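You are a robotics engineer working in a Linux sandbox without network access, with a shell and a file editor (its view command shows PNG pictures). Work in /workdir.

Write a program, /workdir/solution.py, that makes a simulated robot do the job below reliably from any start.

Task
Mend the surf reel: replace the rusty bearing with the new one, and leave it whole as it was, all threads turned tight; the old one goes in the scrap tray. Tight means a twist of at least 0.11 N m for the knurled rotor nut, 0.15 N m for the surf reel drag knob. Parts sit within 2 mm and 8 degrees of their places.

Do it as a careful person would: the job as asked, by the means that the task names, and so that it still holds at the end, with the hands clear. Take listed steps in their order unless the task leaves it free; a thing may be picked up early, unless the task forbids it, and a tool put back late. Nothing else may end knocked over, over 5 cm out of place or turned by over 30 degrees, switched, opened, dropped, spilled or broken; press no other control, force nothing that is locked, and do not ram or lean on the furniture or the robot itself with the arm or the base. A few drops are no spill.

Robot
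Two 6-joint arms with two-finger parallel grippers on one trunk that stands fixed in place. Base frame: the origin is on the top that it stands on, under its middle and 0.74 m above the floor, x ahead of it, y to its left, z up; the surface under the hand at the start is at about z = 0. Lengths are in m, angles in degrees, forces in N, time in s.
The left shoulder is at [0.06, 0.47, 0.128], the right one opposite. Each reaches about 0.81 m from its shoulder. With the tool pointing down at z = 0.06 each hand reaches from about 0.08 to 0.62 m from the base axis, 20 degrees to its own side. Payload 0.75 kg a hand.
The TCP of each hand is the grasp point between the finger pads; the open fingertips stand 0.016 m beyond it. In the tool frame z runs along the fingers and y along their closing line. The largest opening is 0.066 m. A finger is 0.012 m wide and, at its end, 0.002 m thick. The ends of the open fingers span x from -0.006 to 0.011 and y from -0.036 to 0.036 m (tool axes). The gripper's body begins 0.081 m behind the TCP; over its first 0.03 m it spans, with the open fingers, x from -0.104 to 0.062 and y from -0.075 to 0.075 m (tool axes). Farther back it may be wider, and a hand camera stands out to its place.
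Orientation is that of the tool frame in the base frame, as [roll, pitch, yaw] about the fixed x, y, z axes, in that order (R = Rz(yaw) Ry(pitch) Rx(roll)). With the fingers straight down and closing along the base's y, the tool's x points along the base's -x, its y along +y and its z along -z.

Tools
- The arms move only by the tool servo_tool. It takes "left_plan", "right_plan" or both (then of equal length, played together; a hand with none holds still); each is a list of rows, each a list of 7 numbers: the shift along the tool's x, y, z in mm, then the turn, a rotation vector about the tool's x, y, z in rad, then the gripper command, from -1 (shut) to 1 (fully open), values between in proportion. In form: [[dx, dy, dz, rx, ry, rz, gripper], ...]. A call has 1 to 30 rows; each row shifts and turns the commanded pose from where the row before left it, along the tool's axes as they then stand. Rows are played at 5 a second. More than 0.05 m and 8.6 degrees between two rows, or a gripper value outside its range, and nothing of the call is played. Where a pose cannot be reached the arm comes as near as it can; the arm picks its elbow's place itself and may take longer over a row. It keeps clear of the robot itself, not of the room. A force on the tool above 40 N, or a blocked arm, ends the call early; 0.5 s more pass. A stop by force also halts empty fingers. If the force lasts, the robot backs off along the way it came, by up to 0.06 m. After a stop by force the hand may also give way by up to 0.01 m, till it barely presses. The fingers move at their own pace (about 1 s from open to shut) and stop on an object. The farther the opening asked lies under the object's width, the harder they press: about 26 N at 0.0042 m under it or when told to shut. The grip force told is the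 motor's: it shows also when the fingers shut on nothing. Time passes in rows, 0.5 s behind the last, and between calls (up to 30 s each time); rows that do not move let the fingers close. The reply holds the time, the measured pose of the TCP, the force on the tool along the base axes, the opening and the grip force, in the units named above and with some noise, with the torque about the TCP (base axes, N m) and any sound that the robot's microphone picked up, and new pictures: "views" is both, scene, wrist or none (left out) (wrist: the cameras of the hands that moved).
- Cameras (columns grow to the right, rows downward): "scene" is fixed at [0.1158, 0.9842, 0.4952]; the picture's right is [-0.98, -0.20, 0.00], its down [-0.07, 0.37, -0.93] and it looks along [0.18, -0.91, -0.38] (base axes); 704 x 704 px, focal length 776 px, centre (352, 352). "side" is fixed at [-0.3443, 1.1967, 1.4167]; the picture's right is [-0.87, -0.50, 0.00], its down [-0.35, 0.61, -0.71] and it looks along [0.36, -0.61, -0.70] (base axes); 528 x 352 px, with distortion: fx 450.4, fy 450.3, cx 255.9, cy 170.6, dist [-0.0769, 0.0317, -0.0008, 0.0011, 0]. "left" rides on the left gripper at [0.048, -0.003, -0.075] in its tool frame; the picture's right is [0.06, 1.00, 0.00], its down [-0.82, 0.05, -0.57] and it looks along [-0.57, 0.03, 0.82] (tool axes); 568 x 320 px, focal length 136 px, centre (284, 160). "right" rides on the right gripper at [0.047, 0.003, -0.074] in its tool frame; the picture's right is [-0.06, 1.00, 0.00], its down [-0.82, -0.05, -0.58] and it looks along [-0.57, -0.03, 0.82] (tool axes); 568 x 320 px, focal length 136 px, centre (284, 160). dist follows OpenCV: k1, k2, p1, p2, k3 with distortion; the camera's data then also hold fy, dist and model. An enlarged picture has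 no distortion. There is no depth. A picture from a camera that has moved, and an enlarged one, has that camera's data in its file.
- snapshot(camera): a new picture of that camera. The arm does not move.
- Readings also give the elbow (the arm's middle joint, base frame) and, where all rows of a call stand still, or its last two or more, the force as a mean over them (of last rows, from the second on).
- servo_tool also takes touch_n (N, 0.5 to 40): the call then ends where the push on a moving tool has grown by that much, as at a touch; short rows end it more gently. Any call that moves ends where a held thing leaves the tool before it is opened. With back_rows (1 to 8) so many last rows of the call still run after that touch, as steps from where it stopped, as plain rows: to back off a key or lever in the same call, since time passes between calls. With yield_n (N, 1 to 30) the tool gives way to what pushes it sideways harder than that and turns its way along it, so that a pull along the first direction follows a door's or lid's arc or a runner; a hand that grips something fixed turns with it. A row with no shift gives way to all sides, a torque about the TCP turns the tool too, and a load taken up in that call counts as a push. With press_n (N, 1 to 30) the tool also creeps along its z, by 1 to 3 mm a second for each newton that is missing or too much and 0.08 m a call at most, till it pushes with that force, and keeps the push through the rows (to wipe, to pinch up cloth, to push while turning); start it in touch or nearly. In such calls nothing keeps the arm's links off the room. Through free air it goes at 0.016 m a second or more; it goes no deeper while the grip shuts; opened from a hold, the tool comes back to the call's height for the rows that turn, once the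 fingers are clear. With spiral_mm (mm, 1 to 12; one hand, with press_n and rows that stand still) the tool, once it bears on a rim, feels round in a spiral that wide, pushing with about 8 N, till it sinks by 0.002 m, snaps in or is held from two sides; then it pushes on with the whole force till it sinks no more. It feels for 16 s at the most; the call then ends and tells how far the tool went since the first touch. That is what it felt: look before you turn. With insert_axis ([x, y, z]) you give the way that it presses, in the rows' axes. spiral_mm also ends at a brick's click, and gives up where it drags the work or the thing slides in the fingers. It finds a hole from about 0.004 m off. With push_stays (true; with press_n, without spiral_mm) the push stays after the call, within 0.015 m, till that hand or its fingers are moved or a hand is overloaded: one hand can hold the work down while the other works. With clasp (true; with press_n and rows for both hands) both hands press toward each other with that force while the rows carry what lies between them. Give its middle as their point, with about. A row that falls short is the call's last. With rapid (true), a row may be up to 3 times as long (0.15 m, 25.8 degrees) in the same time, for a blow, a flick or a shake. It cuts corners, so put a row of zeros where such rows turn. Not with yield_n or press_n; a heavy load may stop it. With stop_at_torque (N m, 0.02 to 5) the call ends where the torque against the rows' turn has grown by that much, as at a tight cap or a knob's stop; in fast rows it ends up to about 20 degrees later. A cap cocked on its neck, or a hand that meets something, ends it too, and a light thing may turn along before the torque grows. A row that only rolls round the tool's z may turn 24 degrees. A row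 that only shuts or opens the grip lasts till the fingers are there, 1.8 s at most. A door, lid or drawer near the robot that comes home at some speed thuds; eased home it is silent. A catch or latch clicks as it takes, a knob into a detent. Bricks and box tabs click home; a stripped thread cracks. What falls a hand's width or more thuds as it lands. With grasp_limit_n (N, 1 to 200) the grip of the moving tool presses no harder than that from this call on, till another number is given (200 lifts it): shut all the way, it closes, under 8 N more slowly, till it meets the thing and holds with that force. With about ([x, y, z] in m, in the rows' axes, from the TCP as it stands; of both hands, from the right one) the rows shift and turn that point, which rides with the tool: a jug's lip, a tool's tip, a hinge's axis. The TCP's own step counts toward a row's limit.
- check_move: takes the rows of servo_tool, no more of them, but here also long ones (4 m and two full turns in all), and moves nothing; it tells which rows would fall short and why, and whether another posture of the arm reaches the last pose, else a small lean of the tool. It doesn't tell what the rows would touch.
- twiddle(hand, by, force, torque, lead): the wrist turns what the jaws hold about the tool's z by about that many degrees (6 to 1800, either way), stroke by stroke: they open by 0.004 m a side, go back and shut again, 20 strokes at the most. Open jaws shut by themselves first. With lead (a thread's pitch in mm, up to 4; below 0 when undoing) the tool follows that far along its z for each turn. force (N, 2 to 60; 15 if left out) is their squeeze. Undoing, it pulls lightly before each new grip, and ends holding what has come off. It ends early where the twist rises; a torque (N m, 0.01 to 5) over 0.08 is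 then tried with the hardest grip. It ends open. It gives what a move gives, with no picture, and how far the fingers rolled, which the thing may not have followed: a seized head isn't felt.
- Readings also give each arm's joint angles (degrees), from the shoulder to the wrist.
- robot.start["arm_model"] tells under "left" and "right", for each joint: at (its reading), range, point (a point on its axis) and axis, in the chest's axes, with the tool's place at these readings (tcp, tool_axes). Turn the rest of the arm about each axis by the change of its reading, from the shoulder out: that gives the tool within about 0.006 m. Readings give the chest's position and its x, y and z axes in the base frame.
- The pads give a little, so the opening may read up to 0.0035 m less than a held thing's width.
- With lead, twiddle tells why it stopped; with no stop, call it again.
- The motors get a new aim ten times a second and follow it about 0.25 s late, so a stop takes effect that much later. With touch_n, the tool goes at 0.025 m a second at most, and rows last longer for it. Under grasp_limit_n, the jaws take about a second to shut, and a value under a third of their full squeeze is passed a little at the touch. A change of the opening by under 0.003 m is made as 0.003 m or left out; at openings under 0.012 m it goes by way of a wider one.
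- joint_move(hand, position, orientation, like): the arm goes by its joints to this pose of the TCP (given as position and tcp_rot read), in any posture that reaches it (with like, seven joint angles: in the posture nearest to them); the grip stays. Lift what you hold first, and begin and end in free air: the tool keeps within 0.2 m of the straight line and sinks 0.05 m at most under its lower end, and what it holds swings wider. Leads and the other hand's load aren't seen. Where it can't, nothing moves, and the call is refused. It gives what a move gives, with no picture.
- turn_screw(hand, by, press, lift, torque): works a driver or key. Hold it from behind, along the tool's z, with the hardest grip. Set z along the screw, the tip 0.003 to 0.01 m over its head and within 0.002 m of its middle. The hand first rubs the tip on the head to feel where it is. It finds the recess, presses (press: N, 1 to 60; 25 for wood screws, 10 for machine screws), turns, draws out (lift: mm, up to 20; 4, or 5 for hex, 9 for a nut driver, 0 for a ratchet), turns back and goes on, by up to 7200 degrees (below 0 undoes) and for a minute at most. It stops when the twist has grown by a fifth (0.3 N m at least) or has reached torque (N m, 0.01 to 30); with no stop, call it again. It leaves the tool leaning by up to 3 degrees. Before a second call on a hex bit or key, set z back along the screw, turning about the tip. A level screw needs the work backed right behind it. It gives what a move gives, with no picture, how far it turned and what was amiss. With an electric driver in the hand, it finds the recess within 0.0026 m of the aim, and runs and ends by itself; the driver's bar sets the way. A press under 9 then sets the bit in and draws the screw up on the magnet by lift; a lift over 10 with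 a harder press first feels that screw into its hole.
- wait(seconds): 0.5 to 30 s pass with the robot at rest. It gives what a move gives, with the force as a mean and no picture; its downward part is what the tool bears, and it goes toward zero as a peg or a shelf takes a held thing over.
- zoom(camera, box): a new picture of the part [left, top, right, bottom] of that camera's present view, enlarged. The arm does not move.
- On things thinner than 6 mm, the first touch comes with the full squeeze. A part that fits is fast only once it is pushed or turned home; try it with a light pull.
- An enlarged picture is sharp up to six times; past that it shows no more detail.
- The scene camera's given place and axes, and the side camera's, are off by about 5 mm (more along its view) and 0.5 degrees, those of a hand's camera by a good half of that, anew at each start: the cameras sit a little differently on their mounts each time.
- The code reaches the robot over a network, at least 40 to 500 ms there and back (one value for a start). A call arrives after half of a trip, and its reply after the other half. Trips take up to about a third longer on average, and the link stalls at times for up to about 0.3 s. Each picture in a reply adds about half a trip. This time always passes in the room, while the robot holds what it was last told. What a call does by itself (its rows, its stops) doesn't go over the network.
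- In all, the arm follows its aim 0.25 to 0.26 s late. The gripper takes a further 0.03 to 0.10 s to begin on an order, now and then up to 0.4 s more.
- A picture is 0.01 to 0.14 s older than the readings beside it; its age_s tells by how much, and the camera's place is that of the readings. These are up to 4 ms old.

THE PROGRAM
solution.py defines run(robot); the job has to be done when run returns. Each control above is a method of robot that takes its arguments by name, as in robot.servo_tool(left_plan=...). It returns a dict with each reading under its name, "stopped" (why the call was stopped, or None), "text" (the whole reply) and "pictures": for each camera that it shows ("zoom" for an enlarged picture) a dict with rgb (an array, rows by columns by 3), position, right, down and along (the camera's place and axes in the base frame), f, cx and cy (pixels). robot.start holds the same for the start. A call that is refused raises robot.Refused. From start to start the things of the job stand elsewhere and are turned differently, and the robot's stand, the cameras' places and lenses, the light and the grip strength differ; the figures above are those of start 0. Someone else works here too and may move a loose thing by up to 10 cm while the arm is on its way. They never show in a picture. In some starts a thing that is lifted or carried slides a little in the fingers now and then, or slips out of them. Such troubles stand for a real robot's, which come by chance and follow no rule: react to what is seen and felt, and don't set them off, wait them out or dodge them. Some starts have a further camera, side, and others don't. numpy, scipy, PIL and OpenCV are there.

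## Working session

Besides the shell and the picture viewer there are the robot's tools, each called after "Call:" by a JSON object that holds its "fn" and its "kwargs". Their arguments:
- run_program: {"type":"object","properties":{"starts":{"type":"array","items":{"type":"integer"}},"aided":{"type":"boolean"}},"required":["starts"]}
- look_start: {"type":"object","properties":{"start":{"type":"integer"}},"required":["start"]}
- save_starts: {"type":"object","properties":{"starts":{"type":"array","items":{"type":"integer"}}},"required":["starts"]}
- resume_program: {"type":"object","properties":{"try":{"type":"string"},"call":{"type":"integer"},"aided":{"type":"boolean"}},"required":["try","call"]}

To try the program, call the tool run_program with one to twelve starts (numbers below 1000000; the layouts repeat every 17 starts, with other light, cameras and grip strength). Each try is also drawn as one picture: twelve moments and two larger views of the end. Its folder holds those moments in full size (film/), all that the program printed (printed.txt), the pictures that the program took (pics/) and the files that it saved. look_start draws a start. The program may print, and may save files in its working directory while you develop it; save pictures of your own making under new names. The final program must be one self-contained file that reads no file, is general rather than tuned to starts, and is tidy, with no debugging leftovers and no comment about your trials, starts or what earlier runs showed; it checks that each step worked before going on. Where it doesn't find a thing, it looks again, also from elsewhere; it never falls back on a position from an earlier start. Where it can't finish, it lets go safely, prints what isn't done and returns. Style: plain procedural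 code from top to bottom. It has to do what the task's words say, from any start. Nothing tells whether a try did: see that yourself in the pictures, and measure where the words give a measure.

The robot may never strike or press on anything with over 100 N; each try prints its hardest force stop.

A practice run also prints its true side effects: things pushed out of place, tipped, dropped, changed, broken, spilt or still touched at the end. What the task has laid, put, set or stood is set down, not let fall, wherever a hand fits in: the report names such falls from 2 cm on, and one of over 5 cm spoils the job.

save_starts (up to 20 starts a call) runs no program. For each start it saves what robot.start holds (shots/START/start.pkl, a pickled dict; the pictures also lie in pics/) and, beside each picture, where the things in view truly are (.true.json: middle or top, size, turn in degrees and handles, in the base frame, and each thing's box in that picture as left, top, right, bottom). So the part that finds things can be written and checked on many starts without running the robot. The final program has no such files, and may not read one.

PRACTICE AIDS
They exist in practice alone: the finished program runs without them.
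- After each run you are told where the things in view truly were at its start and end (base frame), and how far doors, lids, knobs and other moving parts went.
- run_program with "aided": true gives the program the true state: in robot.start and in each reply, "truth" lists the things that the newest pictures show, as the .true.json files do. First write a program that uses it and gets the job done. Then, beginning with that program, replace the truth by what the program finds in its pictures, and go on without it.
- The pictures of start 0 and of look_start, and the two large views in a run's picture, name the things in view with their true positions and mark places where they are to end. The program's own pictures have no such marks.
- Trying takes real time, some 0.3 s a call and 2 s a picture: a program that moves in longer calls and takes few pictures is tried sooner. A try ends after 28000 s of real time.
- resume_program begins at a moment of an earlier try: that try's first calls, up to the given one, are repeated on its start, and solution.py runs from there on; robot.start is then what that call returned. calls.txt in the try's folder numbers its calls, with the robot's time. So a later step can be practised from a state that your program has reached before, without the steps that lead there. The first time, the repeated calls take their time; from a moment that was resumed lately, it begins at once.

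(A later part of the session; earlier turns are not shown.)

```bash
cd /workdir && cat src/e_parts.py src/f_plan.py
```

```text
# ---------------------------------------------------------------- the parts

SHAFT_TOP, PINION_TOP = 168 * MM, 137 * MM
BAIL_HEIGHT = 58 * MM    # over the rotor's foot


def new_part(name, tint, face, rings, tight=0.0, thread=0, **sizes):
    """Sizes are in mm, heights from the part's foot.

    face: radius and height of a circle that has the tint. rings: round edges as radius, height, height of the
    foot of the wall under them, 1 or -1 as the channel is brighter outside or inside, and the channel.
    seat: the foot's height on the reel; gate: the same where the bore meets what it fits on; thread: the degrees
    that it takes to screw it on. hold: the fingertips' height on the part; ahead: its axis before the TCP;
    width: what the opening reads when it is held.
    """
    sizes = {key: value * MM for key, value in {'pitch': 0, **sizes}.items()}
    return SimpleNamespace(
        name=name, tint=tint, face=np.array(face) * MM, tight=tight, thread=thread, wound=thread, state='reel', place=None,
        yaw=None, facing=None, leaning=False, first_height=None, misfit=False, stray=True,
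        rings=[(*(np.array(ring[:3]) * MM), *ring[3:]) for ring in rings], **sizes)


def reel_parts():
    brass, ruby = 0.5 * RED - BLUE, 0.35 * RED + BLUE - 1.35 * GREEN
    bearing = dict(seat=81, gate=137, height=9, radius=12, width=22.6, opening=34, hold=1.5, ahead=1.2)
    return SimpleNamespace(
        knob=new_part('drag knob', 'grey', (12, 7.7), [(16.03, 7.7, 7.7, -1, GREY)], tight=0.15, pitch=1, thread=1500,
                      seat=160, gate=168, height=18, radius=20, hold=12, width=6, opening=46, ahead=0.7),
        spool=new_part('spool', 'grey', (14, 41.8), [(19.9, 41.8, 41.8, 1, GREY), (28.93, 46, 46, -1, BLUE)],
                       seat=117.5, gate=144.5, height=48, radius=30, hold=37.5, width=56, opening=66, ahead=2),
        washer=new_part('shim washer', 'red', (6.6, 3.9), [(9.5, 3.9, 0, -1, ruby), (3.57, 3.9, 0, 1, ruby)],
                        seat=137, gate=168, height=4, radius=10, hold=0, width=17.7, opening=30, ahead=3.2),
        nut=new_part('rotor nut', 'brass', (8.8, 10), [(12.68, 9.2, 0.8, -1, brass)], tight=0.11, pitch=1.25, thread=2170,
                     seat=124, gate=137, height=10, radius=13, hold=3.5, width=23.7, opening=33, ahead=0.7),
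        rotor=new_part('rotor', 'grey', (15, 41.4), [(22.7, 41.4, 41.4, -1, RED)],
                       seat=82, gate=129, height=64, radius=56, hold=27, width=46.8, opening=55, ahead=2.5),
        old=new_part('rusty bearing', 'grey', (8.9, 8.7), [(10.4, 8.7, 8.7, 1, RED - BLUE), (7.4, 8.7, 8.7, -1, RED - BLUE)],
                     **bearing),
        new=new_part('new bearing', 'blue', (9, 8.7), [(10.47, 8.7, 8.7, 1, RED - BLUE), (7.47, 8.7, 8.7, -1, RED - BLUE)],
                     **bearing))


def ring_heights(ring, outward, eye):
    """A ring's edge shows at the foot of its wall where the wall faces the eye."""
    radius, top, foot, sign, _ = ring
    return np.where(sign * (eye @ outward.T - radius) < 0, foot, top)


def likeness(view, part, places):
    """How much the picture looks like the part standing at each of the places, from 0 to 1."""
    outward = circle(16)
    face = places[:, None] + part.face[0] * outward + part.face[1] * UP
    scores = tinted(colours(view, project(view, face)), part.tint).mean(1)
    likely = scores > 0.3
    steps = []
    for ring in part.rings:
        radius, _, _, sign, channel = ring
        rim = places[likely, None] + ring_heights(ring, outward, view.pose[:3, 3] - places[likely])[..., None] * UP
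        outer, inner = (colours(view, project(view, rim + (radius + side * 1.3 * MM) * outward)) @ channel for side in (1, -1))
        steps.append(np.tanh(np.nan_to_num(sign * (outer - inner)) / 25).mean(1))
    scores[likely] *= np.mean(steps, 0) if likely.any() else 0
    return scores * likely


def fit_part(view, part, place, depth, pivot=None):
    """The part's foot, its tilt about the pivot axis and the share of its rings that is seen there."""
    outline = []
    for ring in part.rings:
        count = min(48, int(5 * ring[0] / MM))
        outline.append(ring_edge(np.zeros(3), ring[0], count, *ring[3:]))
        outline[-1][:, 2] = ring_heights(ring, circle(count), view.pose[:3, 3] - place)
    outline = np.vstack(outline)
    top = part.face[1] * UP
    pivot = np.zeros(3) if pivot is None else pivot

    def pose(step):
        return frame(place + top + step[:3], turned(step[3] * pivot)) @ frame(-top)

    scale = view.f * MM / carry(inverse(view.pose), place + top)[2]    # pixels in a mm
    fits = [fit_outline(view, outline, lambda s: inverse(pose(s)) @ view.pose, [3 * MM, 3 * MM, depth, 0.05],
                        np.maximum(scale * np.array(reaches), 3), slack=max(1, 0.25 * scale))
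            for reaches in ((1.8, 1.2, 0.7, 0.5), (3.5, 2.5, 1.8, 1.2, 0.7, 0.5))]
    step, good, _ = fits[int(fits[1][1].mean() > fits[0][1].mean() + 0.05)]
    draw(view, outline, inverse(pose(step)) @ view.pose, good, part.name.split()[-1])  # DEV
    return pose(step)[:3, 3], np.degrees(step[3]), good.mean()


def grid_round(middle, radius, step, heights=(0.0,)):
    ticks = np.arange(-round(radius / step), round(radius / step) + 1) * step
    places = np.stack(np.meshgrid(ticks, ticks, heights), -1).reshape(-1, 3)
    return middle + places[np.linalg.norm(places[:, :2], axis=1) <= radius + 1e-6]


def around(part, place, margin=0.0):
    """Points that a picture of the part has to show."""
    return place + part.face[1] * UP + (part.radius + margin) * circle(8)


def measure(view, part, places, depth=3 * MM, pivot=None, least=0.45):
    """Where among the places the part stands, and its tilt; None if it isn't there."""
    scores = likeness(view, part, places)
    if scores.max() < 0.45 * least:
        log('no', part.name, getattr(view, 'n', 0), scores.max().round(2))  # DEV
        return None
    place, tilt, share = fit_part(view, part, places[scores.argmax()], depth, pivot)
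    log('measure', part.name, getattr(view, 'n', 0), 'like %.2f share %.2f' % (scores.max(), share), (place / MM).round(1), round(tilt, 1))  # DEV
    return SimpleNamespace(place=place, tilt=tilt) if share >= least else None


def specks(view, part, places):
    """The few places where something of the part's size lies on bare table."""
    inner, outer = (tinted(colours(view, project(view, places[:, None] + ring)), 'wood').mean(1) for ring in (
        0.6 * part.radius * circle(8) + part.face[1] * UP, (part.radius + part.height + 6 * MM) * circle(12)))
    scores, found = (1 - inner) * outer ** 2, []
    while len(found) < 3 and scores.max() > 0.55:
        found.append(places[scores.argmax()])
        scores[np.linalg.norm(places - found[-1], axis=1) < 0.03] = 0
    return found


def wing_heading(view, place):
    """The direction of the knob's wing, the darkest line across it."""
    angles = np.arange(0, 180, 1.0)
    lines = np.array([[along, across, 17] for along in np.linspace(-14, 14, 15) for across in (-1, 0, 1)]) * MM
    points = place + np.array([lines @ yawed(angle).T for angle in angles])
    shade = np.nanmean(np.log(colours(view, project(view, points)) @ GREY + 8), 1)
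    return heading(np.maximum(shade.min() + 0.35 * np.ptp(shade) - shade, 0) @ circle(180)) / 2


def bail_heading(view, place):
    """The direction from the rotor's axis to the middle of its gold bail, or None."""
    outward = circle(180)
    points = place + BAIL_HEIGHT * UP + np.arange(40, 58, 0.6)[None, :, None] * MM * outward[:, None]
    gold = tinted(colours(view, project(view, points)), 'brass').sum(1) >= 2
    under = np.array([np.roll(gold, 38 - middle)[:77].sum() for middle in range(180)])
    log('bail', under.max(), gold.sum(), round(heading((under == under.max()) @ outward), 1))  # DEV
    return heading((under == under.max()) @ outward) if under.max() > 45 else None


def reel_in(view, middle):
    """The foot of the reel's shaft, from the bright lip of its spool, or None."""
    places = grid_round(np.r_[middle[:2], 164 * MM], 0.15, 2.5 * MM)
    lip, inside, outside = (colours(view, project(view, places[:, None] + radius * MM * circle(16))) @ BLUE
                            for radius in (26.3, 19, 34))
    scores = np.tanh(np.nan_to_num(lip - np.maximum(inside, outside)) / 40).mean(1)
    log('reel', view.n, np.sort(scores)[[-1, -30]].round(2), places[scores.argmax()])  # DEV
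    return places[scores.argmax()] * [1, 1, 0] if scores.max() > 0.55 else None


def tray_in(view, middle):
    """The pose of the scrap tray, x along its length, or None."""
    rgb, points = plan_view(view, np.r_[middle[:2], 0.02], 0.32, 2 * MM)
    red = cv2.morphologyEx(tinted(rgb, 'red').astype(np.uint8), cv2.MORPH_CLOSE, np.ones((3, 3)))
    for contour in cv2.findContours(red, cv2.RETR_EXTERNAL, cv2.CHAIN_APPROX_SIMPLE)[0]:
        corners = points[0, 0, :2] + cv2.boxPoints(cv2.minAreaRect(contour))[:, ::-1] * 2 * MM
        short, long = sorted(np.diff(corners[:3], axis=0), key=np.linalg.norm)
        if 0.075 < np.linalg.norm(short) < 0.105 and 0.1 < np.linalg.norm(long) < 0.135:
            log('tray', view.n, corners.mean(0), np.linalg.norm([short, long], axis=1), round(heading(long)))  # DEV
            return frame([*corners.mean(0), 0], yawed(heading(long)))
    return None


# ---------------------------------------------------------------- room to move

LOW, TRAVEL, HIGH = 0.095, 0.245, 0.34    # TCP heights: at work on the table, and for going across
TALL = 0.27                               # the height taken for big unknown things
CELL = 0.01
MAP = np.stack(np.meshgrid(np.arange(-0.1, 0.8, CELL), np.arange(-0.8, 0.8, CELL), [0.0], indexing='ij'), -1)[:, :, 0]
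TRAY_HALF, TRAY_FLOOR = (55 * MM, 42.5 * MM), 4 * MM
PAD_MIDDLE = 3.4 * MM
STAND_BARS = np.array([    # from x, y to x, y, radius, top and underside: body, shaft, stem, post, axle, crank and its grip
    [0, 0, 0, 0, 25, 90, 0], [0, 0, 0, 0, 6, 168, 0], [15, 0, 108, 0, 12, 112, 0], [122, 0, 122, 0, 20, 140, 0],
    [0, 30, 0, -42, 9, 73, 54], [0, -42, -46, -55, 7, 93, 56], [-47, -58, -49, -90, 14, 106, 74]]) * MM
BACK_OFF = frame([0, 0, -0.06])    # the tool comes to the table and leaves it along its own axis


def block(pose, half=(0, 0), radius=0.0, top=0.0, underside=0.0):
    """An obstacle: a box with rounded corners."""
    return SimpleNamespace(into=inverse(pose), half=half, radius=radius, top=top, underside=underside or -1)


def distance_to(obstacle, points):
    """The level distance from the obstacle's side, 0 or less over it."""
    return np.linalg.norm(np.maximum(np.abs(carry(obstacle.into, points)[..., :2]) - obstacle.half, 0), axis=-1) - obstacle.radius


def plate_block(job):
    return block(job.stand @ frame([*PLATE.mean(0), 0]), np.ptp(PLATE, axis=0) / 2, 0, PLATE_TOP + 2 * MM)


def part_blocks(job, but):
    return [block(frame(part.place), radius=part.radius, top=part.place[2] + part.height)
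            for part in vars(job.parts).values() if part is not but and part.state in ('reel', 'table')]


def obstacles(job, but=None):
    blocks = [block(frame(), radius=0.055, top=0.075), block(frame(), radius=0.025, top=1), plate_block(job)]
    for x0, y0, x1, y1, *sizes in STAND_BARS:
        bar = frame([(x0 + x1) / 2, (y0 + y1) / 2, 0], yawed(heading([x1 - x0, y1 - y0])))
        blocks.append(block(job.stand @ bar, (np.hypot(x1 - x0, y1 - y0) / 2, 0), *sizes))
    if job.tray is not None:
        length, width = TRAY_HALF
        blocks += [block(job.tray @ frame([side * length, 0, 0]), (0, width), 2 * MM, 24 * MM) for side in (-1, 1)]
        blocks += [block(job.tray @ frame([0, side * width, 0]), (length, 0), 2 * MM, 24 * MM) for side in (-1, 1)]
    return blocks + part_blocks(job, but)


def in_tray(job, points):
    return distance_to(block(job.tray, TRAY_HALF), points) <= 0 if job.tray is not None else np.zeros(points.shape[:-1], bool)


def on_map(layer, points):
    cells = np.clip(np.round((points[..., :2] - MAP[0, 0, :2]) / CELL).astype(int), 0, np.array(layer.shape) - 1)
    return layer[cells[..., 0], cells[..., 1]]


def distances(cells):
    return cv2.distanceTransform((~cells).astype(np.uint8), cv2.DIST_L2, 5) * CELL - CELL / 2


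def bare_cells(view):
    """The cells of the map where the picture shows the table, above the fingers."""
    pixels = project(view, MAP)
    return tinted(colours(view, pixels), 'wood') & (pixels[..., 1] < project(view, carry(view.tool, [8 * MM, 0, TIP]))[1] - 4)


def draw_map(job, bare):
    """Big patches that are neither table nor something known count as tall."""
    known = np.min([distance_to(obstacle, MAP) for obstacle in obstacles(job)], 0) < 0.025
    unknown = ~bare & ~known & ~in_tray(job, MAP) & (MAP[..., 0] > 0.08)
    tall = cv2.morphologyEx(unknown.astype(np.uint8), cv2.MORPH_OPEN, np.ones((5, 5))) > 0
    job.to_tall, job.to_clutter = distances(tall), distances(~bare)
    cv2.imwrite('map.png', cv2.resize(np.dstack([known, bare, tall]).astype(np.uint8)[::-1, ::-1] * 200, None, fx=5, fy=5, interpolation=0))  # DEV


def lattice(*ranges):
    ticks = [np.linspace(low, high, int((high - low) / 14) + 2) for low, high in ranges]
    return np.stack(np.meshgrid(*ticks), -1).reshape(-1, 3) * MM


def gripper_points(width):
    """Points all over the hand, in the tool's frame: rail, housing, camera, wrist and fingers."""
    body = [lattice((-35, 35), (-76, 76), (-108, -78)), lattice((-106, -25), (-26, 26), (-138, -82)),
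            lattice((35, 64), (-12, 12), (-92, -64)), lattice((-35, 35), (-35, 35), (-230, -120))]
    corners = [([x0, side * (width / MM / 2 + y0), 16], [x1, side * (width / MM / 2 + y1), -40])
               for side in (-1, 1) for x0, x1 in ((-1.5, -22), (3.4, 3), (8.3, 28)) for y0, y1 in ((0, 0), (2, 28))]
    return np.vstack(body + [np.linspace(tip, root, 7) * MM for tip, root in corners])


def clearance(job, points, but, rising=False):
    """How far sets of points keep from everything known, where they are or on their way straight up."""
    heights = points[..., 2]
    least = np.maximum(on_map(job.to_tall, points), heights - TALL)
    for obstacle in obstacles(job, but):
        beyond = heights - obstacle.top if rising else np.maximum(heights - obstacle.top, obstacle.underside - heights)
        least = np.minimum(least, np.maximum(distance_to(obstacle, points), beyond))
    return least.min(-1)


def hover(part, pose):
    """Where the tool waits before it goes down to the pose."""
    return shifted(pose @ frame([0, 0, -15 * MM]), (part.height - part.hold + 10 * MM) * UP)


def room_for(job, hand, part, pose):
    """The clearance of hand and forearm at the pose and above it; -1 if the arm can't take it."""
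    joints = posture_for(hand, pose) if stretch(hand, pose) < REACH - 4 * MM else None
    if joints is None or (np.abs(joints - hand.limits.mean(1)) > np.ptp(hand.limits, axis=1) / 2 - np.radians(6)).any():
        return -1
    pivots = forward(hand, joints)[2]
    forearm = (np.linspace(pivots[2], pivots[4], 20)[:, None] + 0.025 * circle(6) - 0.03 * UP).reshape(-1, 3)
    points, stops = gripper_points(part.opening), (pose, hover(part, pose))
    return min(clearance(job, np.vstack([forearm] + [carry(stop, points) for stop in stops]), part),
               clearance(job, np.vstack([carry(stop @ BACK_OFF, points) for stop in stops]), part, rising=True))


def best_pose(job, hand, part, choices, least):
    """Of the choices (pose, yaw, lean), the one with room enough that is nearest to the way the hand works."""
    choices = [choice for choice in choices if stretch(hand, choice[0]) < REACH]
    if not choices:
        return None
    points = gripper_points(part.opening)
    rooms = clearance(job, np.array([carry(pose, points) for pose, _, _ in choices]), part)
    costs = np.array([abs(lean) * MM + abs(wrapped(yaw - working_yaw(job, hand))) / 30 * MM for _, yaw, lean in choices])
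    for index in np.argsort(costs - np.minimum(rooms, 20 * MM)):
        if rooms[index] >= least and room_for(job, hand, part, choices[index][0]) >= least:
            return choices[index]
    return None


def working_yaw(job, hand):
    """The tool's yaw at the reel: across the stand, looking away from the hand's own side."""
    return heading(job.stand[:3, 0]) + (90 if hand.name == 'right' else -90)


def leaning(yaw, lean):
    return downward(yaw) @ turned([0, np.radians(lean), 0])


def grip_pose(part, place, yaw, lean=0):
    tips = place + (part.hold + 4.9 * MM * abs(np.sin(np.radians(lean)))) * UP
    return frame(tips, leaning(yaw, lean)) @ frame([-(PAD_MIDDLE if lean else part.ahead), 0, -TIP])


def plan_grip(job, hand, part, place, leans, least=6 * MM):
    yaws = range(0, 360, 15) if part.yaw is None or place is not part.place else (part.yaw, part.yaw + 180)
    return best_pose(job, hand, part, [(grip_pose(part, place, yaw, lean), yaw, lean) for yaw in yaws for lean in leans], least)


def plan_release(job, hand, part, place, leans=(0,), least=12 * MM):
    return best_pose(job, hand, part, [(frame(place, leaning(yaw, lean)) @ inverse(hand.hold), yaw, lean)
                                       for yaw in range(0, 360, 15) for lean in leans], least)


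def free_spot(job, hand, part, taker):
    """A bare place near the reel where the hand can set the part down and the taker can take it upright."""
    spots = MAP.reshape(-1, 3)
    space = np.minimum(job.to_clutter.ravel() + 5 * MM, np.min([distance_to(obstacle, spots) for obstacle in obstacles(job, part)], 0))
    for other in part_blocks(job, part):
        space = np.minimum(space, distance_to(other, spots) - 15 * MM)
    reaches = np.array([np.linalg.norm((spots - arm.pivots[1])[:, :2], axis=1) for arm in (hand, taker)])
    fit = (space > part.radius + 20 * MM) & (spots[:, 0] > 0.13) & (reaches.min(0) > 0.22) & (reaches[1] < 0.575)
    costs = np.linalg.norm(spots - job.stand[:3, 3], axis=1) + 2 * np.maximum(reaches - 0.45, 0).sum(0)
    for other in vars(job.parts).values():
        if other.state == 'table' and other.stray:
            costs += 5 * np.maximum(0.13 + part.radius - np.linalg.norm(spots - other.place, axis=1), 0)
    for spot in spots[fit][np.argsort(costs[fit])][:400:2]:
        plan = plan_release(job, hand, part, spot)
        if plan and plan_grip(job, taker, part, spot, (0,), 12 * MM):
            return spot, plan[0]
    raise GiveUp('there is no room on the table for the ' + part.name)


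def withdraw(hand, height):
    """Take the tool up to the height, a low one first along its own axis."""
    start = tool_pose(hand)
    if start[2, 3] < LOW:
        start = start @ BACK_OFF
        move(hand, start, 0.015, 0)
    if start[2, 3] < height - 0.01:
        move(hand, shifted(start, (height - start[2, 3]) * UP), 0.025, 0)


def travel(job, hand, goal):
    """Go up, across and down to the goal."""
    start = tool_pose(hand)
    way = gap(start, within_reach(hand, goal))
    if np.linalg.norm(way[:2]) > 8 * MM or np.linalg.norm(way[3:]) > np.radians(10):
        height = HIGH if on_map(job.to_tall, np.linspace(start[:3, 3], goal[:3, 3], 30)).min() < 0.13 else TRAVEL
        entry = goal @ BACK_OFF if goal[2, 3] < LOW else goal
        withdraw(hand, height)
        if entry[2, 3] < height - 0.01:
            move(hand, shifted(entry, (height - entry[2, 3]) * UP))
        if goal[2, 3] < LOW:
            move(hand, entry, 0.025)
    move(hand, goal, 0.02)
```

```bash
cd /workdir && cat src/g_look.py src/dev.py
```

```text
# ---------------------------------------------------------------- finding things

LOOKOUT = 0.205    # the TCP's height for a look at the shaft


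def new_job(robot):
    right, left = new_hand(robot, 'right'), new_hand(robot, 'left')
    job = SimpleNamespace(right=right, left=left, active=left, worker=right, parts=reel_parts(), stand=None, tray=None,
                          axis=None, axis_marks=[], bail=None, to_tall=np.zeros(MAP.shape[:2]), to_clutter=None)
    job.parts.new.state = 'lost'
    return job


def park(job, hand):
    travel(job, hand, frame([0.3, hand.pivots[1, 1], HIGH], downward(0)))


def viewpoint(hand, middle, height):
    """The place nearest to above the middle where the hand is at ease."""
    shoulder, side = hand.pivots[1] * [1, 1, 0], np.sign(hand.pivots[1, 1])
    out = np.array([max(middle[0], 0.16), side * np.clip(side * middle[1], -0.15, 0.7), 0]) - shoulder
    return shoulder + out * np.clip(np.linalg.norm(out), 0.22, 0.49) / np.linalg.norm(out) + height * UP


def search(job, hand, near, sight, name):
    """Look for something from above, first where it is expected and then farther round."""
    for middle in near * [1, 1, 0] + np.r_[np.zeros((1, 3)), 0.17 * circle(6), 0.32 * circle(10)]:
        eye = viewpoint(hand, middle, TRAVEL)
        if middle[0] < 0 or np.linalg.norm((eye - middle)[:2]) > 0.3:
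            continue
        eye[2] = HIGH if on_map(job.to_tall, eye) < 0.13 else TRAVEL
        for turn in (0, 120, -120):
            try:
                travel(job, hand, frame(eye, downward(heading(eye - hand.pivots[1]) + turn)))
            except Setback:
                if hand.load and not holding(hand):
                    raise
                continue
            found = sight(look(hand, middle + 0.14 * circle(8) if job.stand is not None else None), middle)
            if found is not None:
                return found
    raise GiveUp('the %s is not to be found' % name)


def prepare(job, hand):
    """Open the hand and find how its camera sits."""
    set_width(hand, FULL_WIDTH)
    fits = []
    for across in (0.37, 0.3, 0.44):
        travel(job, hand, frame([0.3, np.sign(hand.pivots[1, 1]) * across, HIGH], downward(0)))
        fits.append(fit_mount(hand))
        share, hand.mount = max(fits, key=lambda fit: fit[0])
        if share > 0.93:
            break
    if share < 0.7:
        raise GiveUp('the %s camera does not show the fingers' % hand.name)


def sight_stand(job, hand, rough, yaws):
    """A view of the stand from above, and the camera's pose in the stand's frame."""
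    tops = [reel_top_outline()] if job.parts.knob.state == 'reel' else []
    for turn in (180, 90, -90, 0):
        goal = frame(viewpoint(hand, carry(rough, [0.03, 0, 0]), 0.26), downward(heading(rough[:3, 0]) + turn))
        travel(job, hand, goal)
        settle(hand, goal, 4 * MM, 6 * MM, 2)
        view, camera = first_sight(hand, rough, yaws, tops)
        if camera is not None:
            return view, camera
    raise Setback('the %s hand cannot make out the stand' % hand.name)


def employ(job, hand):
    """Make this the hand that moves, with the other one out of the way."""
    if job.active is not hand:
        park(job, job.active)
        job.active = hand
        set_width(hand, FULL_WIDTH)
    if job.stand is not None and not hand.located:
        prepare(job, hand)
        view, camera = sight_stand(job, hand, job.stand, [heading(job.stand[:3, 0])])
        if not adopt(hand, view, job.stand @ camera):
            raise Setback('the %s hand does not know where it is' % hand.name)
        log('offsets', hand.name, np.degrees(hand.offsets).round(2))  # DEV


def to_lookout(job):
    hand = job.worker
    employ(job, hand)
    goal = frame(job.axis + LOOKOUT * UP, downward(working_yaw(job, hand)))
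    travel(job, hand, goal)
    settle(hand, goal, 1.2 * MM, 2 * MM, 1)


def find_reel(job):
    """Find the stand, choose the hand that works at it and correct that hand's pose there."""
    job.stand, job.left.located = None, False
    employ(job, job.right)
    prepare(job, job.right)
    rough = frame(search(job, job.right, np.array([0.26, -0.08, 0]), reel_in, 'reel'))
    seen = [(job.right, *sight_stand(job, job.right, rough, range(0, 360, 4)))]
    stand = place_stand(*seen[0])
    if stretch(job.right, frame(stand[:3, 3] + 0.225 * UP, downward(0))) > REACH:
        employ(job, job.left)
        prepare(job, job.left)
        seen.append((job.left, *sight_stand(job, job.left, stand, [heading(stand[:3, 0])])))
        stand = place_stand(*seen[1])
    for hand, view, camera in seen:
        adopt(hand, view, stand @ camera)
        log('offsets', hand.name, np.degrees(hand.offsets).round(2))  # DEV
    job.stand, job.axis, job.worker = stand, stand[:3, 3], seen[-1][0]
    for part in vars(job.parts).values():
        part.place = job.axis + part.seat * UP
    for _ in range(2):
        to_lookout(job)
        if not locate(job.worker, stand, [reel_top_outline()]):
            raise Setback('the stand is not where it seemed to be')
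    log('stand', stand[:3, 3], heading(stand[:3, 0]), job.worker.name, np.degrees(job.worker.offsets).round(2))  # DEV


def loose_part_in(job, part, view, middle, radius):
    """Where on the table, the plate or the tray the picture shows the part, or None."""
    places = grid_round(middle * [1, 1, 0], radius, 2 * MM)
    places[:, 2] = np.where(distance_to(plate_block(job), places) <= 0, PLATE_TOP, TRAY_FLOOR * in_tray(job, places))
    free = np.linalg.norm((places - job.axis)[:, :2], axis=1) > 0.025
    for other in part_blocks(job, part):
        free &= (distance_to(other, places) > -0.5 * other.radius) | (other.top > 0.08)
    seen = measure(view, part, places[free], depth=2 * MM, least=0.6)
    sight = places + (view.pose[:3, 3] - places) * 0.09 / view.pose[2, 3]
    free &= np.min([distance_to(obstacle, sight) for obstacle in obstacles(job, part) if obstacle.top > 0.08], 0) > 8 * MM
    for speck in specks(view, part, places[free]):
        seen = seen or measure(look(job.active, around(part, speck, 15 * MM)), part, grid_round(speck, 12 * MM, 1.5 * MM),
                               depth=2 * MM, least=0.6)
    return seen and seen.place


def survey(job):
    """Look all round from above the reel, for bare table, the tray and the new bearing."""
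    hand, new, bare = job.worker, job.parts.new, np.zeros(MAP.shape[:2], bool)
    ahead = heading(job.axis - hand.pivots[1])
    for turn in range(150, -151, -50):
        move(hand, frame(job.axis + TRAVEL * UP, downward(ahead + turn)))
        view = look(hand)
        bare |= bare_cells(view)
        if job.tray is None:
            job.tray = tray_in(view, job.axis)
        if new.state == 'lost':
            place = loose_part_in(job, new, view, job.axis, 0.3)
            if place is not None:
                new.state, new.place = 'table', place
    draw_map(job, bare)
    if job.tray is None:
        job.tray = search(job, hand, job.axis, tray_in, 'scrap tray')
    if new.state == 'lost':
        find_on_table(job, new)
    draw_map(job, bare)


def find_on_table(job, part):
    if job.active.load is None and job.active.located:
        employ(job, min((job.active, job.right, job.left), key=lambda hand: max(
            np.linalg.norm((part.place - hand.pivots[1])[:2]), 0.62)))
    set_width(job.active, FULL_WIDTH)
    part.place = search(job, job.active, part.place, lambda view, middle: loose_part_in(job, part, view, middle, 0.15), part.name)
    part.state, part.wound, part.stray = 'table', 0, True


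def inspect(job, hand, part, places):
    """Measure the part among the places, and which way it faces where that matters; False if it isn't there."""
    view = look(hand, np.vstack([around(part, corner, 4 * MM) for corner in (places.min(0), places.max(0))]))
    seen = measure(view, part, places)
    if seen is None:
        return False
    part.place = seen.place
    if part is job.parts.knob:
        part.yaw = wing_heading(view, part.place)
    if part is job.parts.rotor:
        bail = bail_heading(look(hand, part.place + BAIL_HEIGHT * UP + 0.06 * circle(8)), part.place)
        part.yaw = part.yaw if bail is None else bail - 90
    return True


def look_at_shaft(job, part):
    """Whether the part is on the shaft, at whatever height."""
    to_lookout(job)
    heights = np.arange(part.seat - 3 * MM, part.gate + 3 * MM, 2 * MM)
    return inspect(job, job.worker, part, grid_round(job.axis, 2 * MM, 1 * MM, heights))


def whereabouts(job, part):
    """Find a part again that is not where it was."""
    near = part.place
    if near[2] > 0.05 and np.linalg.norm((near - job.axis)[:2]) < 0.03:
        employ(job, job.worker)
        set_width(job.worker, part.opening)
        if look_at_shaft(job, part):
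            part.state = 'reel'
            return
    find_on_table(job, part)


# DEV helpers
import pickle, os
np.set_printoptions(precision=4, suppress=True, linewidth=170)
DEV = SimpleNamespace(n=0, robot=None, clock=0, views=[])
def log(*a):
    print(*a, flush=True)
def keep(hand, view):
    DEV.n += 1; view.n = DEV.n
    if DEV.robot is not None:
        os.makedirs('views', exist_ok=True)
        d = dict(view.__dict__); d['rgb'] = np.round(view.rgb).astype(np.uint8); d.update(hand=hand.name, width=hand.width, mount=hand.mount, offsets=hand.offsets)
        pickle.dump(d, open('views/%03d.pkl' % DEV.n, 'wb'))
    return view
def draw(view, outline, camera, good, tag):
    im = np.ascontiguousarray(view.rgb[:, :, ::-1]).astype(np.uint8)
    for u, g in zip(project(view, outline[:, :3], camera), good):
        if np.abs(u).max() < 5000: cv2.circle(im, tuple(int(k) for k in u * 16), 12, (0, 255, 0) if g else (0, 0, 255), -1, cv2.LINE_AA, 4)
    os.makedirs('fits', exist_ok=True); cv2.imwrite('fits/%03d_%s.jpg' % (getattr(view, 'n', 0), tag), im)
def truth(reply, name):
    T = reply['truth']; T = T['things'] if isinstance(T, dict) else T
    return next((t for t in T if t['name'] == name), None)
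def show(tag, hand):
    r = hand.reply; h = hand.name; T = tool_pose(hand)
    log(tag, 't', r['clock'], 'p', (T[:3, 3] / MM).round(1), 'tilt', np.degrees(T[:2, 2]).round(1), 'yaw', round(heading(T[:3, 1]) - 90, 1), 'F', r[h + '_wrist_force'], 'T', r[h + '_ft_torque'], 'w', r[h + '_grip_width'], r[h + '_finger_force'], r['stopped'] or '', extra(r))
def extra(r):
    return [l for l in r['text'].split('\n') if not l.startswith(('left_', 'right_', 'clock', 'chest', 'left joints', 'right joints'))]
def save_state(name, **k):
    def strip(v):
        return SimpleNamespace(**{a: b for a, b in v.__dict__.items() if a not in ('robot', 'reply')}) if hasattr(v, 'robot') else v
    pickle.dump({a: strip(b) for a, b in k.items()}, open(name + '.pkl', 'wb'))
def load_state(robot, path):
    d = pickle.load(open('/workdir/runs/' + path + '.pkl', 'rb'))
    for v in d.values():
        if hasattr(v, 'told_mount'):
            v.robot = robot; note(v, robot.start)
    return d
def scene_zoom(robot, point, half=0.06, camera='scene'):
    c = DEV.scene; d = np.array(point) - c['position']; z = d @ c['along']
    u, v, k = c['cx'] + c['f'] * (d @ c['right']) / z, c['cy'] + c['f'] * (d @ c['down']) / z, c['f'] * half / z
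    return robot.zoom(camera='scene', box=[int(max(0, u - k)), int(max(0, v - k)), int(min(704, u + k)), int(min(704, v + k))])


def tr(robot,stand,names,z=.17,half=.04):
    zz=scene_zoom(robot,carry(stand,[0,0,z]),half)
    for n in names:
        t=truth(zz,n); log('   ',n,t and (t['centre'],t['size'],t['yaw'],t['tilt'],t['foot_top_z']))
    return zz
def resume(robot,path,start):
    DEV.robot=robot; DEV.scene=pickle.load(open('/workdir/shots/%d/start.pkl'%start,'rb'))['pictures']['scene']
    d=load_state(robot,path)
    for v in d.values():
        if hasattr(v,'told_mount') and not hasattr(v,'first_picture'): v.first_picture=pickle.load(open('/workdir/shots/%d/start.pkl'%start,'rb'))['pictures'][v.name]
    return d
def go(h,g,stride=.035,**k):
    move(h,g,stride); settle(h,g,**k)
def alltruth(zz):
    for t in zz['truth']:
        if t.get('centre') and t['centre'][1]<.5: log('     T',t['name'],t.get('centre'),t.get('size'),t.get('yaw'),t.get('tilt'),t.get('foot_top_z'))
def roll0(h,deg,rise=0,step=24,**o):
    n=int(np.ceil(abs(deg)/step))
    return play(h,[[0,0,-rise/MM/n,0,0,np.radians(deg/n),h.grip]]*n,**o)
def putdown0(h,spot,z,width,yaw=0):
    go(h,frame(spot+[0,0,.23],downward(yaw)),across=2*MM,height=4*MM)
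    go(h,frame(spot+[0,0,z+.012],downward(yaw)),across=1*MM)
    for dz in (.006,.003,.001,-.001,-.003,-.005):
        move(h,frame(spot+[0,0,z+dz],downward(yaw)),.004,rest=2); show('down',h)
        if h.reply[h.name+'_wrist_force'][2]>5: break
    set_width(h,width); move(h,frame(spot+[0,0,z+.03],downward(yaw)),.01); look(h,spot+.03*circle(8))
    go(h,frame(spot+[0,0,.23],downward(yaw)),across=2*MM,height=4*MM)
def dev_start(robot):
    import time
    DEV.robot = robot; DEV.scene = robot.start['pictures']['scene']; DEV.t0 = time.time()
def dev_step(job, name):
    import time
    h = job.active
    log('=== %s   t=%.0f real=%.0f view=%d' % (name, max(job.left.reply['clock'], job.right.reply['clock']), time.time() - DEV.t0, DEV.n))
    if 'truth' in h.robot.start and job.stand is not None:
        for t in h.robot.snapshot(camera=h.name).get('truth', []):
            if t.get('centre') and t['centre'][1] < .5 and t['name'] != 'leaflet': log('     T', t['name'], t['centre'], t.get('yaw'), t.get('tilt'))
```

```bash
cd /workdir && cat src/h_work.py
```

```text
# ---------------------------------------------------------------- handling

WRIST_END = 165    # degrees
LEANS = (-15, 15, -30, 30, -38)
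FLAT = 12 * MM     # parts lower than this are taken with the fingertips on the table


def shut(hand, part, place):
    """Grip the part that stands at the place."""
    set_width(hand, 0)
    show('shut on ' + part.name, hand)  # DEV
    if abs(hand.width - part.width) > 2 * MM:
        set_width(hand, part.opening)
        raise Setback('the fingers did not close on the ' + part.name)
    hand.load, hand.hold = part, inverse(tool_pose(hand)) @ frame(place, downward(tool_yaw(hand)))


def let_go(hand):
    part, hand.load = hand.load, None
    set_width(hand, part.opening)


def rise(hand, height, stride=8 * MM):
    pose = tool_pose(hand)
    if height > pose[2, 3]:
        move(hand, shifted(pose, (height - pose[2, 3]) * UP), stride)


def foot_of(hand):
    return carry(tool_pose(hand), hand.hold[:3, 3])


def fitting_yaw(part, yaw):
    return yaw if part.yaw is None else yaw + wrapped(part.yaw - yaw, 180)


def plan_pick(job, part, taker):
    """A hand that can take the part from the table, upright if it can be done, and its plan."""
    other = job.left if taker is job.right else job.right
    for hand, leans in ((taker, (0,)), (other, (0,)), (taker, LEANS), (other, LEANS)):
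        plan = plan_grip(job, hand, part, part.place, leans)
        if plan:
            return (hand, *plan)
    return None


def make_room(job, part):
    """Move the nearest neighbour away from a part that no hand can get at."""
    part.stray = True
    for other in sorted(vars(job.parts).values(), key=lambda other: np.linalg.norm(other.place - part.place)):
        if (other is not part and other.state == 'table' and not in_tray(job, other.place)
                and np.linalg.norm(other.place - part.place) < 0.12 + other.radius and plan_pick(job, other, job.worker)):
            persist(job, shift_aside, other)
            return
    raise GiveUp('no hand can get at the ' + part.name)


def shift_aside(job, part):
    pick_up(job, part, job.worker)
    put_aside(job, part, job.worker)


def pick_up(job, part, taker):
    """Take a part from the table."""
    for _ in range(5):
        plan = plan_pick(job, part, taker)
        if plan:
            break
        make_room(job, part)
    else:
        raise GiveUp('there is no room round the ' + part.name)
    hand, pose, yaw, lean = plan
    log('PICK', part.name, hand.name, part.place, yaw, lean, room_for(job, hand, part, pose))  # DEV
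    employ(job, hand)
    set_width(hand, part.opening)
    travel(job, hand, hover(part, pose))
    settle(hand, hover(part, pose), 2 * MM, 3 * MM, 1.2)
    if not inspect(job, hand, part, grid_round(part.place, 15 * MM, 1.5 * MM, np.array([-4, 0, 4]) * MM)):
        part.state = 'lost'
        raise Setback('the %s is not where it was' % part.name)
    pose = grip_pose(part, part.place, fitting_yaw(part, yaw), lean)
    if abs(fitting_yaw(part, yaw) - yaw) > 20 or room_for(job, hand, part, pose) < 3 * MM:
        raise Setback('the %s has to be taken another way' % part.name)
    settle(hand, hover(part, pose), 1.2 * MM, 4 * MM, 1.2)
    near = shifted(pose, 4.5 * MM * UP) if part.height < FLAT else pose
    move(hand, near, 6 * MM)
    settle(hand, near, 0.6 * MM, 1.2 * MM, 1)
    if part.height < FLAT:
        slide(hand, shifted(pose, -9 * MM * UP))
        relax(hand)
        part.place = np.r_[part.place[:2], carry(tool_pose(hand), [[-1.5 * MM, 0, TOUCH], [8.3 * MM, 0, TOUCH]])[:, 2].min()]
    shut(hand, part, part.place)
    part.state, part.leaning = 'held', bool(lean)
    part.facing = None if part.yaw is None else part.yaw - tool_yaw(hand)
    rise(hand, tool_pose(hand)[2, 3] + 10 * MM, 5 * MM)


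def set_down(job, part, spot, pose):
    """Lower the held part till it stands, let go and see that it stays."""
    hand, above = job.active, shifted(pose, 22 * MM * UP)
    log('SET DOWN', part.name, hand.name, spot)  # DEV
    travel(job, hand, above)
    settle(hand, above, 2 * MM, 3 * MM, 1)
    landed = not slide(hand, shifted(pose, -14 * MM * UP), 2 * MM)
    relax(hand)
    if not landed or foot_of(hand)[2] > spot[2] + 13 * MM:
        job.to_clutter = np.minimum(job.to_clutter, np.linalg.norm(MAP - spot, axis=-1) - part.radius)
        raise Setback('the %s did not come to stand on the table' % part.name)
    part.state, part.place, part.stray = 'table', np.r_[foot_of(hand)[:2], spot[2]], False
    part.yaw = None if part.yaw is None else tool_yaw(hand) + part.facing
    let_go(hand)
    move(hand, hover(part, tool_pose(hand)), 7 * MM)
    if not inspect(job, hand, part, grid_round(part.place, 12 * MM, 1.5 * MM, np.array([-4, 0, 4]) * MM)):
        part.state = 'lost'
        raise Setback('the %s did not stay where it was put' % part.name)


def put_aside(job, part, taker):
    set_down(job, part, *free_spot(job, job.active, part, taker))


def take_upright(job, part, taker):
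    """Get the part into the taker's hand, handing it over by way of the table if need be."""
    for _ in range(3):
        if part.state == 'table':
            pick_up(job, part, taker)
        if job.active is taker and not part.leaning:
            return
        put_aside(job, part, taker)
    raise Setback('the %s cannot be taken upright' % part.name)


# ---------------------------------------------------------------- work at the shaft

def thread_foot(part):
    return part.seat + np.clip(part.thread - part.wound, 0, part.thread) / 360 * part.pitch


def grip_on_shaft(job, part):
    """Look at the part on the shaft and take hold of it."""
    hand = job.worker
    employ(job, hand)
    set_width(hand, part.opening)
    if not look_at_shaft(job, part):
        part.state = 'lost'
        raise Setback('the %s is not on the shaft' % part.name)
    if part.first_height is None:
        part.first_height = part.place[2]
        if part not in (job.parts.washer, job.parts.nut):
            job.axis_marks.append(part.place * [1, 1, 0])
            job.axis = np.mean(job.axis_marks, 0)
        if part is job.parts.rotor:
            job.bail = part.yaw
        if part is job.parts.old:
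            job.parts.new.first_height = part.first_height
    height = part.place[2] - part.first_height + part.seat
    part.place = job.axis + (thread_foot(part) if abs(height - thread_foot(part)) < 3 * MM else height) * UP
    pose = grip_pose(part, part.place, fitting_yaw(part, working_yaw(job, hand)))
    move(hand, shifted(pose, (min(LOOKOUT, pose[2, 3] + part.height + 4 * MM - part.hold) - pose[2, 3]) * UP), 10 * MM)
    settle(hand, shifted(pose, (tool_pose(hand)[2, 3] - pose[2, 3]) * UP), 1 * MM, 3 * MM, 1)
    move(hand, shifted(pose, 1 * MM * UP), 5 * MM)
    settle(hand, pose, 0.6 * MM, 0.8 * MM, tries=6)
    shut(hand, part, part.place)
    part.facing = None if part.yaw is None else part.yaw - tool_yaw(hand)


def turn_part(hand, part, degrees, **options):
    """Turn the held part along its thread; False if the twist ended it early."""
    before, start = thread_foot(part), wrist_angle(hand)
    part.wound += degrees
    sink, part.wound = before - thread_foot(part), part.wound - degrees
    whole = roll(hand, degrees, sink, **options)
    part.wound += wrist_angle(hand) - start
    return whole


def grip_anew(job, part, sense):
    """Open, wind the wrist back against the sense of the turning, and shut again."""
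    hand, period = job.worker, 10 if part.yaw is None else 180
    let_go(hand)
    back = (WRIST_END + 2 + sense * wrist_angle(hand)) // period * period
    if back > 0:
        roll(hand, -sense * back)
    part.place = job.axis + thread_foot(part) * UP
    settle(hand, grip_pose(part, part.place, tool_yaw(hand)), 1.2 * MM, 1.2 * MM, 1.2, 4)
    shut(hand, part, part.place)


def comes_free(hand):
    """A light pull tells whether the part is off its thread."""
    before, sent, way = tool_pose(hand), hand.sent, hand.way
    move(hand, shifted(before, 6 * MM * UP), 2 * MM, 2)
    show('tug', hand)  # DEV
    if tool_pose(hand)[2, 3] - before[2, 3] > 3.5 * MM:
        return True
    hand.way = way
    command(hand, [sent])
    return False


def unscrew(job, part):
    hand = job.worker
    while not (part.wound < 0 and comes_free(hand)):
        if part.wound < -1100:
            part.wound = 0
            raise Setback('the %s does not come off its thread' % part.name)
        if wrist_angle(hand) < 60 - WRIST_END:
            grip_anew(job, part, -1)
        turn_part(hand, part, -WRIST_END - wrist_angle(hand))
        show('unscrew %.0f' % part.wound, hand)  # DEV
    part.wound = 0


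def lift_off(job, part):
    """Take the part off the shaft."""
    hand = job.worker
    grip_on_shaft(job, part)
    if part.thread:
        unscrew(job, part)
    if part in (job.parts.old, job.parts.new):
        clear = shifted(tool_pose(hand), max(part.gate + 5 * MM - foot_of(hand)[2], 4 * MM) * UP)
        if not slide(hand, clear, 2.5 * MM, 12, 10 * MM, wiggle=23):
            raise Setback('the %s is stuck' % part.name)
    rise(hand, tool_pose(hand)[2, 3] + SHAFT_TOP + 10 * MM - foot_of(hand)[2], 5 * MM)
    if foot_of(hand)[2] < SHAFT_TOP + 3 * MM:
        raise Setback('the %s does not come off the shaft' % part.name)
    part.state, part.leaning, part.misfit = 'held', False, False


def measure_hold(hand, part):
    """See how the part sits in the fingers."""
    view = look(hand, around(part, foot_of(hand), 8 * MM) if part.radius < 0.04 else foot_of(hand) + part.face[1] * UP + 0.032 * circle(8))
    if part.width < part.radius:    # the fingers hide all but the near rim, which tells nothing of its height
        seen = measure(view, part, foot_of(hand) + np.outer(np.arange(-8, 8, 0.5) * MM, view.tool[:3, 0]), 0.1 * MM, None, 0.14)
    else:
        places = grid_round(foot_of(hand), 6 * MM, 1 * MM, np.arange(-6, 5, 2) * MM)
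        seen = measure(view, part, places, 2 * MM, view.tool[:3, 1], 0.3)
    if seen is None or abs(seen.tilt) > 4.5:
        raise Setback('the %s sits askew in the fingers' % part.name)
    foot = carry(inverse(view.tool), seen.place)
    log('hold', part.name, (foot / MM).round(1), 'expected', (hand.hold[:3, 3] / MM).round(1), 'tilt', round(seen.tilt, 1))  # DEV
    if abs(foot[0] - part.ahead) > 4 * MM:
        raise Setback('the %s has slid in the fingers' % part.name)
    hand.hold = frame(foot)


def thread_on(job, part):
    """Put the held part over the shaft and lower it as far as it goes without turning."""
    hand = job.worker
    yaw = job.bail - part.facing if part is job.parts.rotor else working_yaw(job, hand)

    def over_axis(height, offset=0.0):
        return frame(job.axis + offset + height * UP, downward(yaw)) @ frame(-hand.hold[:3, 3])

    travel(job, hand, over_axis(SHAFT_TOP + 14 * MM))
    measure_hold(hand, part)
    settle(hand, over_axis(SHAFT_TOP + 6 * MM), 0.8 * MM)
    if part.gate < SHAFT_TOP and not slide(hand, over_axis(part.gate + 5 * MM), 4 * MM, 7, 6 * MM):
        raise Setback('the %s does not go over the shaft' % part.name)
    for offset in np.r_[np.zeros((2, 3)), 1 * MM * circle(4), 1.8 * MM * circle(6)]:
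        settle(hand, over_axis(part.gate + 3.5 * MM, offset), 0.35 * MM, 2 * MM)
        log('above', part.name, (foot_of(hand) - job.axis) / MM)  # DEV
        dip(hand, foot_of(hand)[2] - part.gate + 6 * MM)
        log('gate', part.name, offset / MM, (foot_of(hand) - job.axis) / MM)  # DEV
        if foot_of(hand)[2] < part.gate - 2 * MM:
            break
        relax(hand)
        move(hand, over_axis(part.gate + 6 * MM, offset), 3 * MM)
        measure_hold(hand, part)
    else:
        raise Setback('the %s does not go on' % part.name)
    part.state, part.wound = 'reel', 0
    down = shifted(tool_pose(hand), (part.seat - 6 * MM - foot_of(hand)[2]) * UP)
    if part is job.parts.new:
        slide(hand, down, 2.5 * MM, 8, 6 * MM, wiggle=23)
    elif not part.thread:
        slide(hand, down, 2.5 * MM, 6)
    part.place = foot_of(hand)
    relax(hand)
    log('down', part.name, (foot_of(hand) - job.axis) / MM)  # DEV
    if part.thread:
        turn_part(hand, part, min(70, WRIST_END - wrist_angle(hand)), stop_at_torque=0.2)
    else:
        let_go(hand)


def press_home(job, part):
    """Press the bearing down on its seat with both fingertips."""
    hand = job.worker
    rise(hand, part.place[2] + part.height + TIP + 10 * MM)
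    set_width(hand, 17 * MM)

    def tips_at(height):
        return frame(job.axis + height * UP, downward(working_yaw(job, hand))) @ frame([-PAD_MIDDLE, 0, -TIP])

    travel(job, hand, tips_at(part.place[2] + part.height + 6 * MM))
    settle(hand, tips_at(part.place[2] + part.height + 5 * MM), 0.6 * MM)
    slide(hand, tips_at(part.seat + part.height - 12 * MM), 2 * MM, 14, 9 * MM)
    part.place = job.axis + (tool_pose(hand)[2, 3] - TOUCH - part.height) * UP
    log('pressed', part.place / MM)  # DEV
    relax(hand)
    rise(hand, LOOKOUT)
    set_width(hand, part.opening)


def twist_felt(hand, rests):
    """The twist about the shaft: just after a turn, or the mean of what stays over some rests."""
    twists = [] if rests else [hand.reply[hand.name + '_ft_torque'][2]]
    for _ in range(rests):
        play(hand, still(hand))
        twists.append(hand.reply[hand.name + '_ft_torque'][2])
    log('      twists', twists)  # DEV
    return np.mean(twists)


def screw_on(job, part):
    """Run the part down its thread, then tighten it step by step, feeling the twist beyond the wrist's own drag."""
    hand, drags, strained, wary = job.worker, [0.04], 0, 0
    if hand.load is None:
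        grip_on_shaft(job, part)
    else:
        grip_anew(job, part, 1)
    while part.wound < part.thread + 720:
        if wrist_angle(hand) > WRIST_END - 15:
            grip_anew(job, part, 1)
        free_run = min(WRIST_END - wrist_angle(hand), part.thread - 150 - part.wound)
        if wary <= 0 and free_run > 15:
            if turn_part(hand, part, free_run, stop_at_torque=0.16):
                drags.append(twist_felt(hand, 2))
                show('screw %.0f' % part.wound, hand)  # DEV
                continue
            wary = 20
        step = 3.5 if wary > 0 else 12
        turn_part(hand, part, step)
        twist, wary = twist_felt(hand, 0) - np.median(drags), wary - step
        if twist > 0.06:
            twist = twist_felt(hand, 3) - np.median(drags)
        log('   tighten %.0f: %.3f' % (part.wound, twist), 'drag %.3f' % np.median(drags), 'z %.1f' % (tool_pose(hand)[2, 3] / MM))  # DEV
        if twist > 0.05:
            strained, wary = strained + step, 16
        if twist > part.tight * (1.4 if strained < 100 else 1.15):
            let_go(hand)
            return
    part.misfit = True
    raise Setback('the %s does not get tight' % part.name)


def check_seated(job, part):
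    if not look_at_shaft(job, part):
        part.state = 'lost'
        raise Setback('the %s is not on the shaft' % part.name)
    part.misfit = abs(part.place[2] - part.first_height) > (3 if part.height < FLAT else 2) * MM
    log('SEATED', part.name, (part.place - job.axis) / MM, part.first_height / MM, part.yaw, part.wound)  # DEV
    if part.misfit:
        raise Setback('the %s does not sit as it did' % part.name)


# ---------------------------------------------------------------- the job

def take_off(job, part):
    if part.state == 'reel':
        lift_off(job, part)
    if part.state == 'held':
        put_aside(job, part, job.worker)


def scrap(job, part):
    """Take the part off the reel and lay it in the scrap tray."""
    if part.state == 'reel':
        lift_off(job, part)
    for _ in range(3):
        if part.state == 'table' and in_tray(job, part.place):
            return
        nearer = min((job.right, job.left), key=lambda hand: np.linalg.norm(job.tray[:3, 3] - hand.pivots[1]))
        if part.state == 'table':
            pick_up(job, part, nearer)
        hand = job.active
        plan = plan_release(job, hand, part, job.tray[:3, 3] + TRAY_FLOOR * UP, (0, -15, 15), 6 * MM)
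        if plan:
            job.tray = search(job, hand, job.tray[:3, 3], tray_in, 'scrap tray')
            plan = plan_release(job, hand, part, job.tray[:3, 3] + TRAY_FLOOR * UP, (0, -15, 15), 6 * MM)
        if plan:
            set_down(job, part, job.tray[:3, 3] + TRAY_FLOOR * UP, plan[0])
            job.tray = search(job, hand, job.tray[:3, 3], tray_in, 'scrap tray')
        else:
            put_aside(job, part, nearer)
    raise Setback('the %s is not in the tray' % part.name)


def put_on(job, part):
    if part.state == 'reel' and part.misfit:
        take_off(job, part)
    if part.state != 'reel':
        take_upright(job, part, job.worker)
        thread_on(job, part)
    if part.thread:
        screw_on(job, part)
    if part is job.parts.new:
        press_home(job, part)
    rise(job.worker, LOOKOUT)
    check_seated(job, part)


def square_up(job, part):
    """Turn the rotor so that its bail stands as it did."""
    check_seated(job, part)
    if abs(wrapped(part.yaw - job.bail)) > 4:
        grip_on_shaft(job, part)
        roll(job.worker, wrapped(part.yaw - job.bail))
        relax(job.worker)
        let_go(job.worker)
        rise(job.worker, LOOKOUT)
        check_seated(job, part)


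def clear_hand(job):
    """After a setback: leave on the reel what is on the reel, set down what is held, and lift the hand."""
    hand, part = job.active, job.active.load
    if part and not holding(hand):
        part.state, part.place = 'lost', foot_of(hand)
    if part and part.state != 'held':
        hand.load = None
        relax(hand)
        set_width(hand, part.opening)
    withdraw(hand, TRAVEL)
    if hand.load:
        put_aside(job, part, job.worker)


def persist(job, step, *part):
    for attempt in range(8):
        try:
            if attempt:
                clear_hand(job)
            if part and part[0].state == 'lost':
                whereabouts(job, *part)
            return step(job, *part)
        except Setback as setback:
            print('Trying again:', setback)
    raise GiveUp('it went wrong too often')


def run(robot):
    dev_start(robot)  # DEV
    job = new_job(robot)
    parts = job.parts
    stack = [parts.knob, parts.spool, parts.washer, parts.nut, parts.rotor]
    steps = ([('find the reel', find_reel), ('look round', survey)]
             + [('take off the ' + part.name, take_off, part) for part in stack]
             + [('scrap the rusty bearing', scrap, parts.old)]
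             + [('put on the ' + part.name, put_on, part) for part in (parts.new, parts.rotor, parts.nut)]
             + [('square up the rotor', square_up, parts.rotor)]
             + [('put on the ' + part.name, put_on, part) for part in (parts.washer, parts.spool, parts.knob)])
    try:
        while steps:
            dev_step(job, steps[0][0])  # DEV
            persist(job, *steps[0][1:])
            steps.pop(0)
        print('The reel is mended.')
    except GiveUp as reason:
        print('Giving up: %s. Not done: %s.' % (reason, ', '.join(step[0] for step in steps)))
    dev_step(job, 'end')  # DEV
    for _ in range(3):
        try:
            clear_hand(job)
            park(job, job.active)
            return
        except (Setback, GiveUp) as reason:
            print('While clearing the hand:', reason)
```

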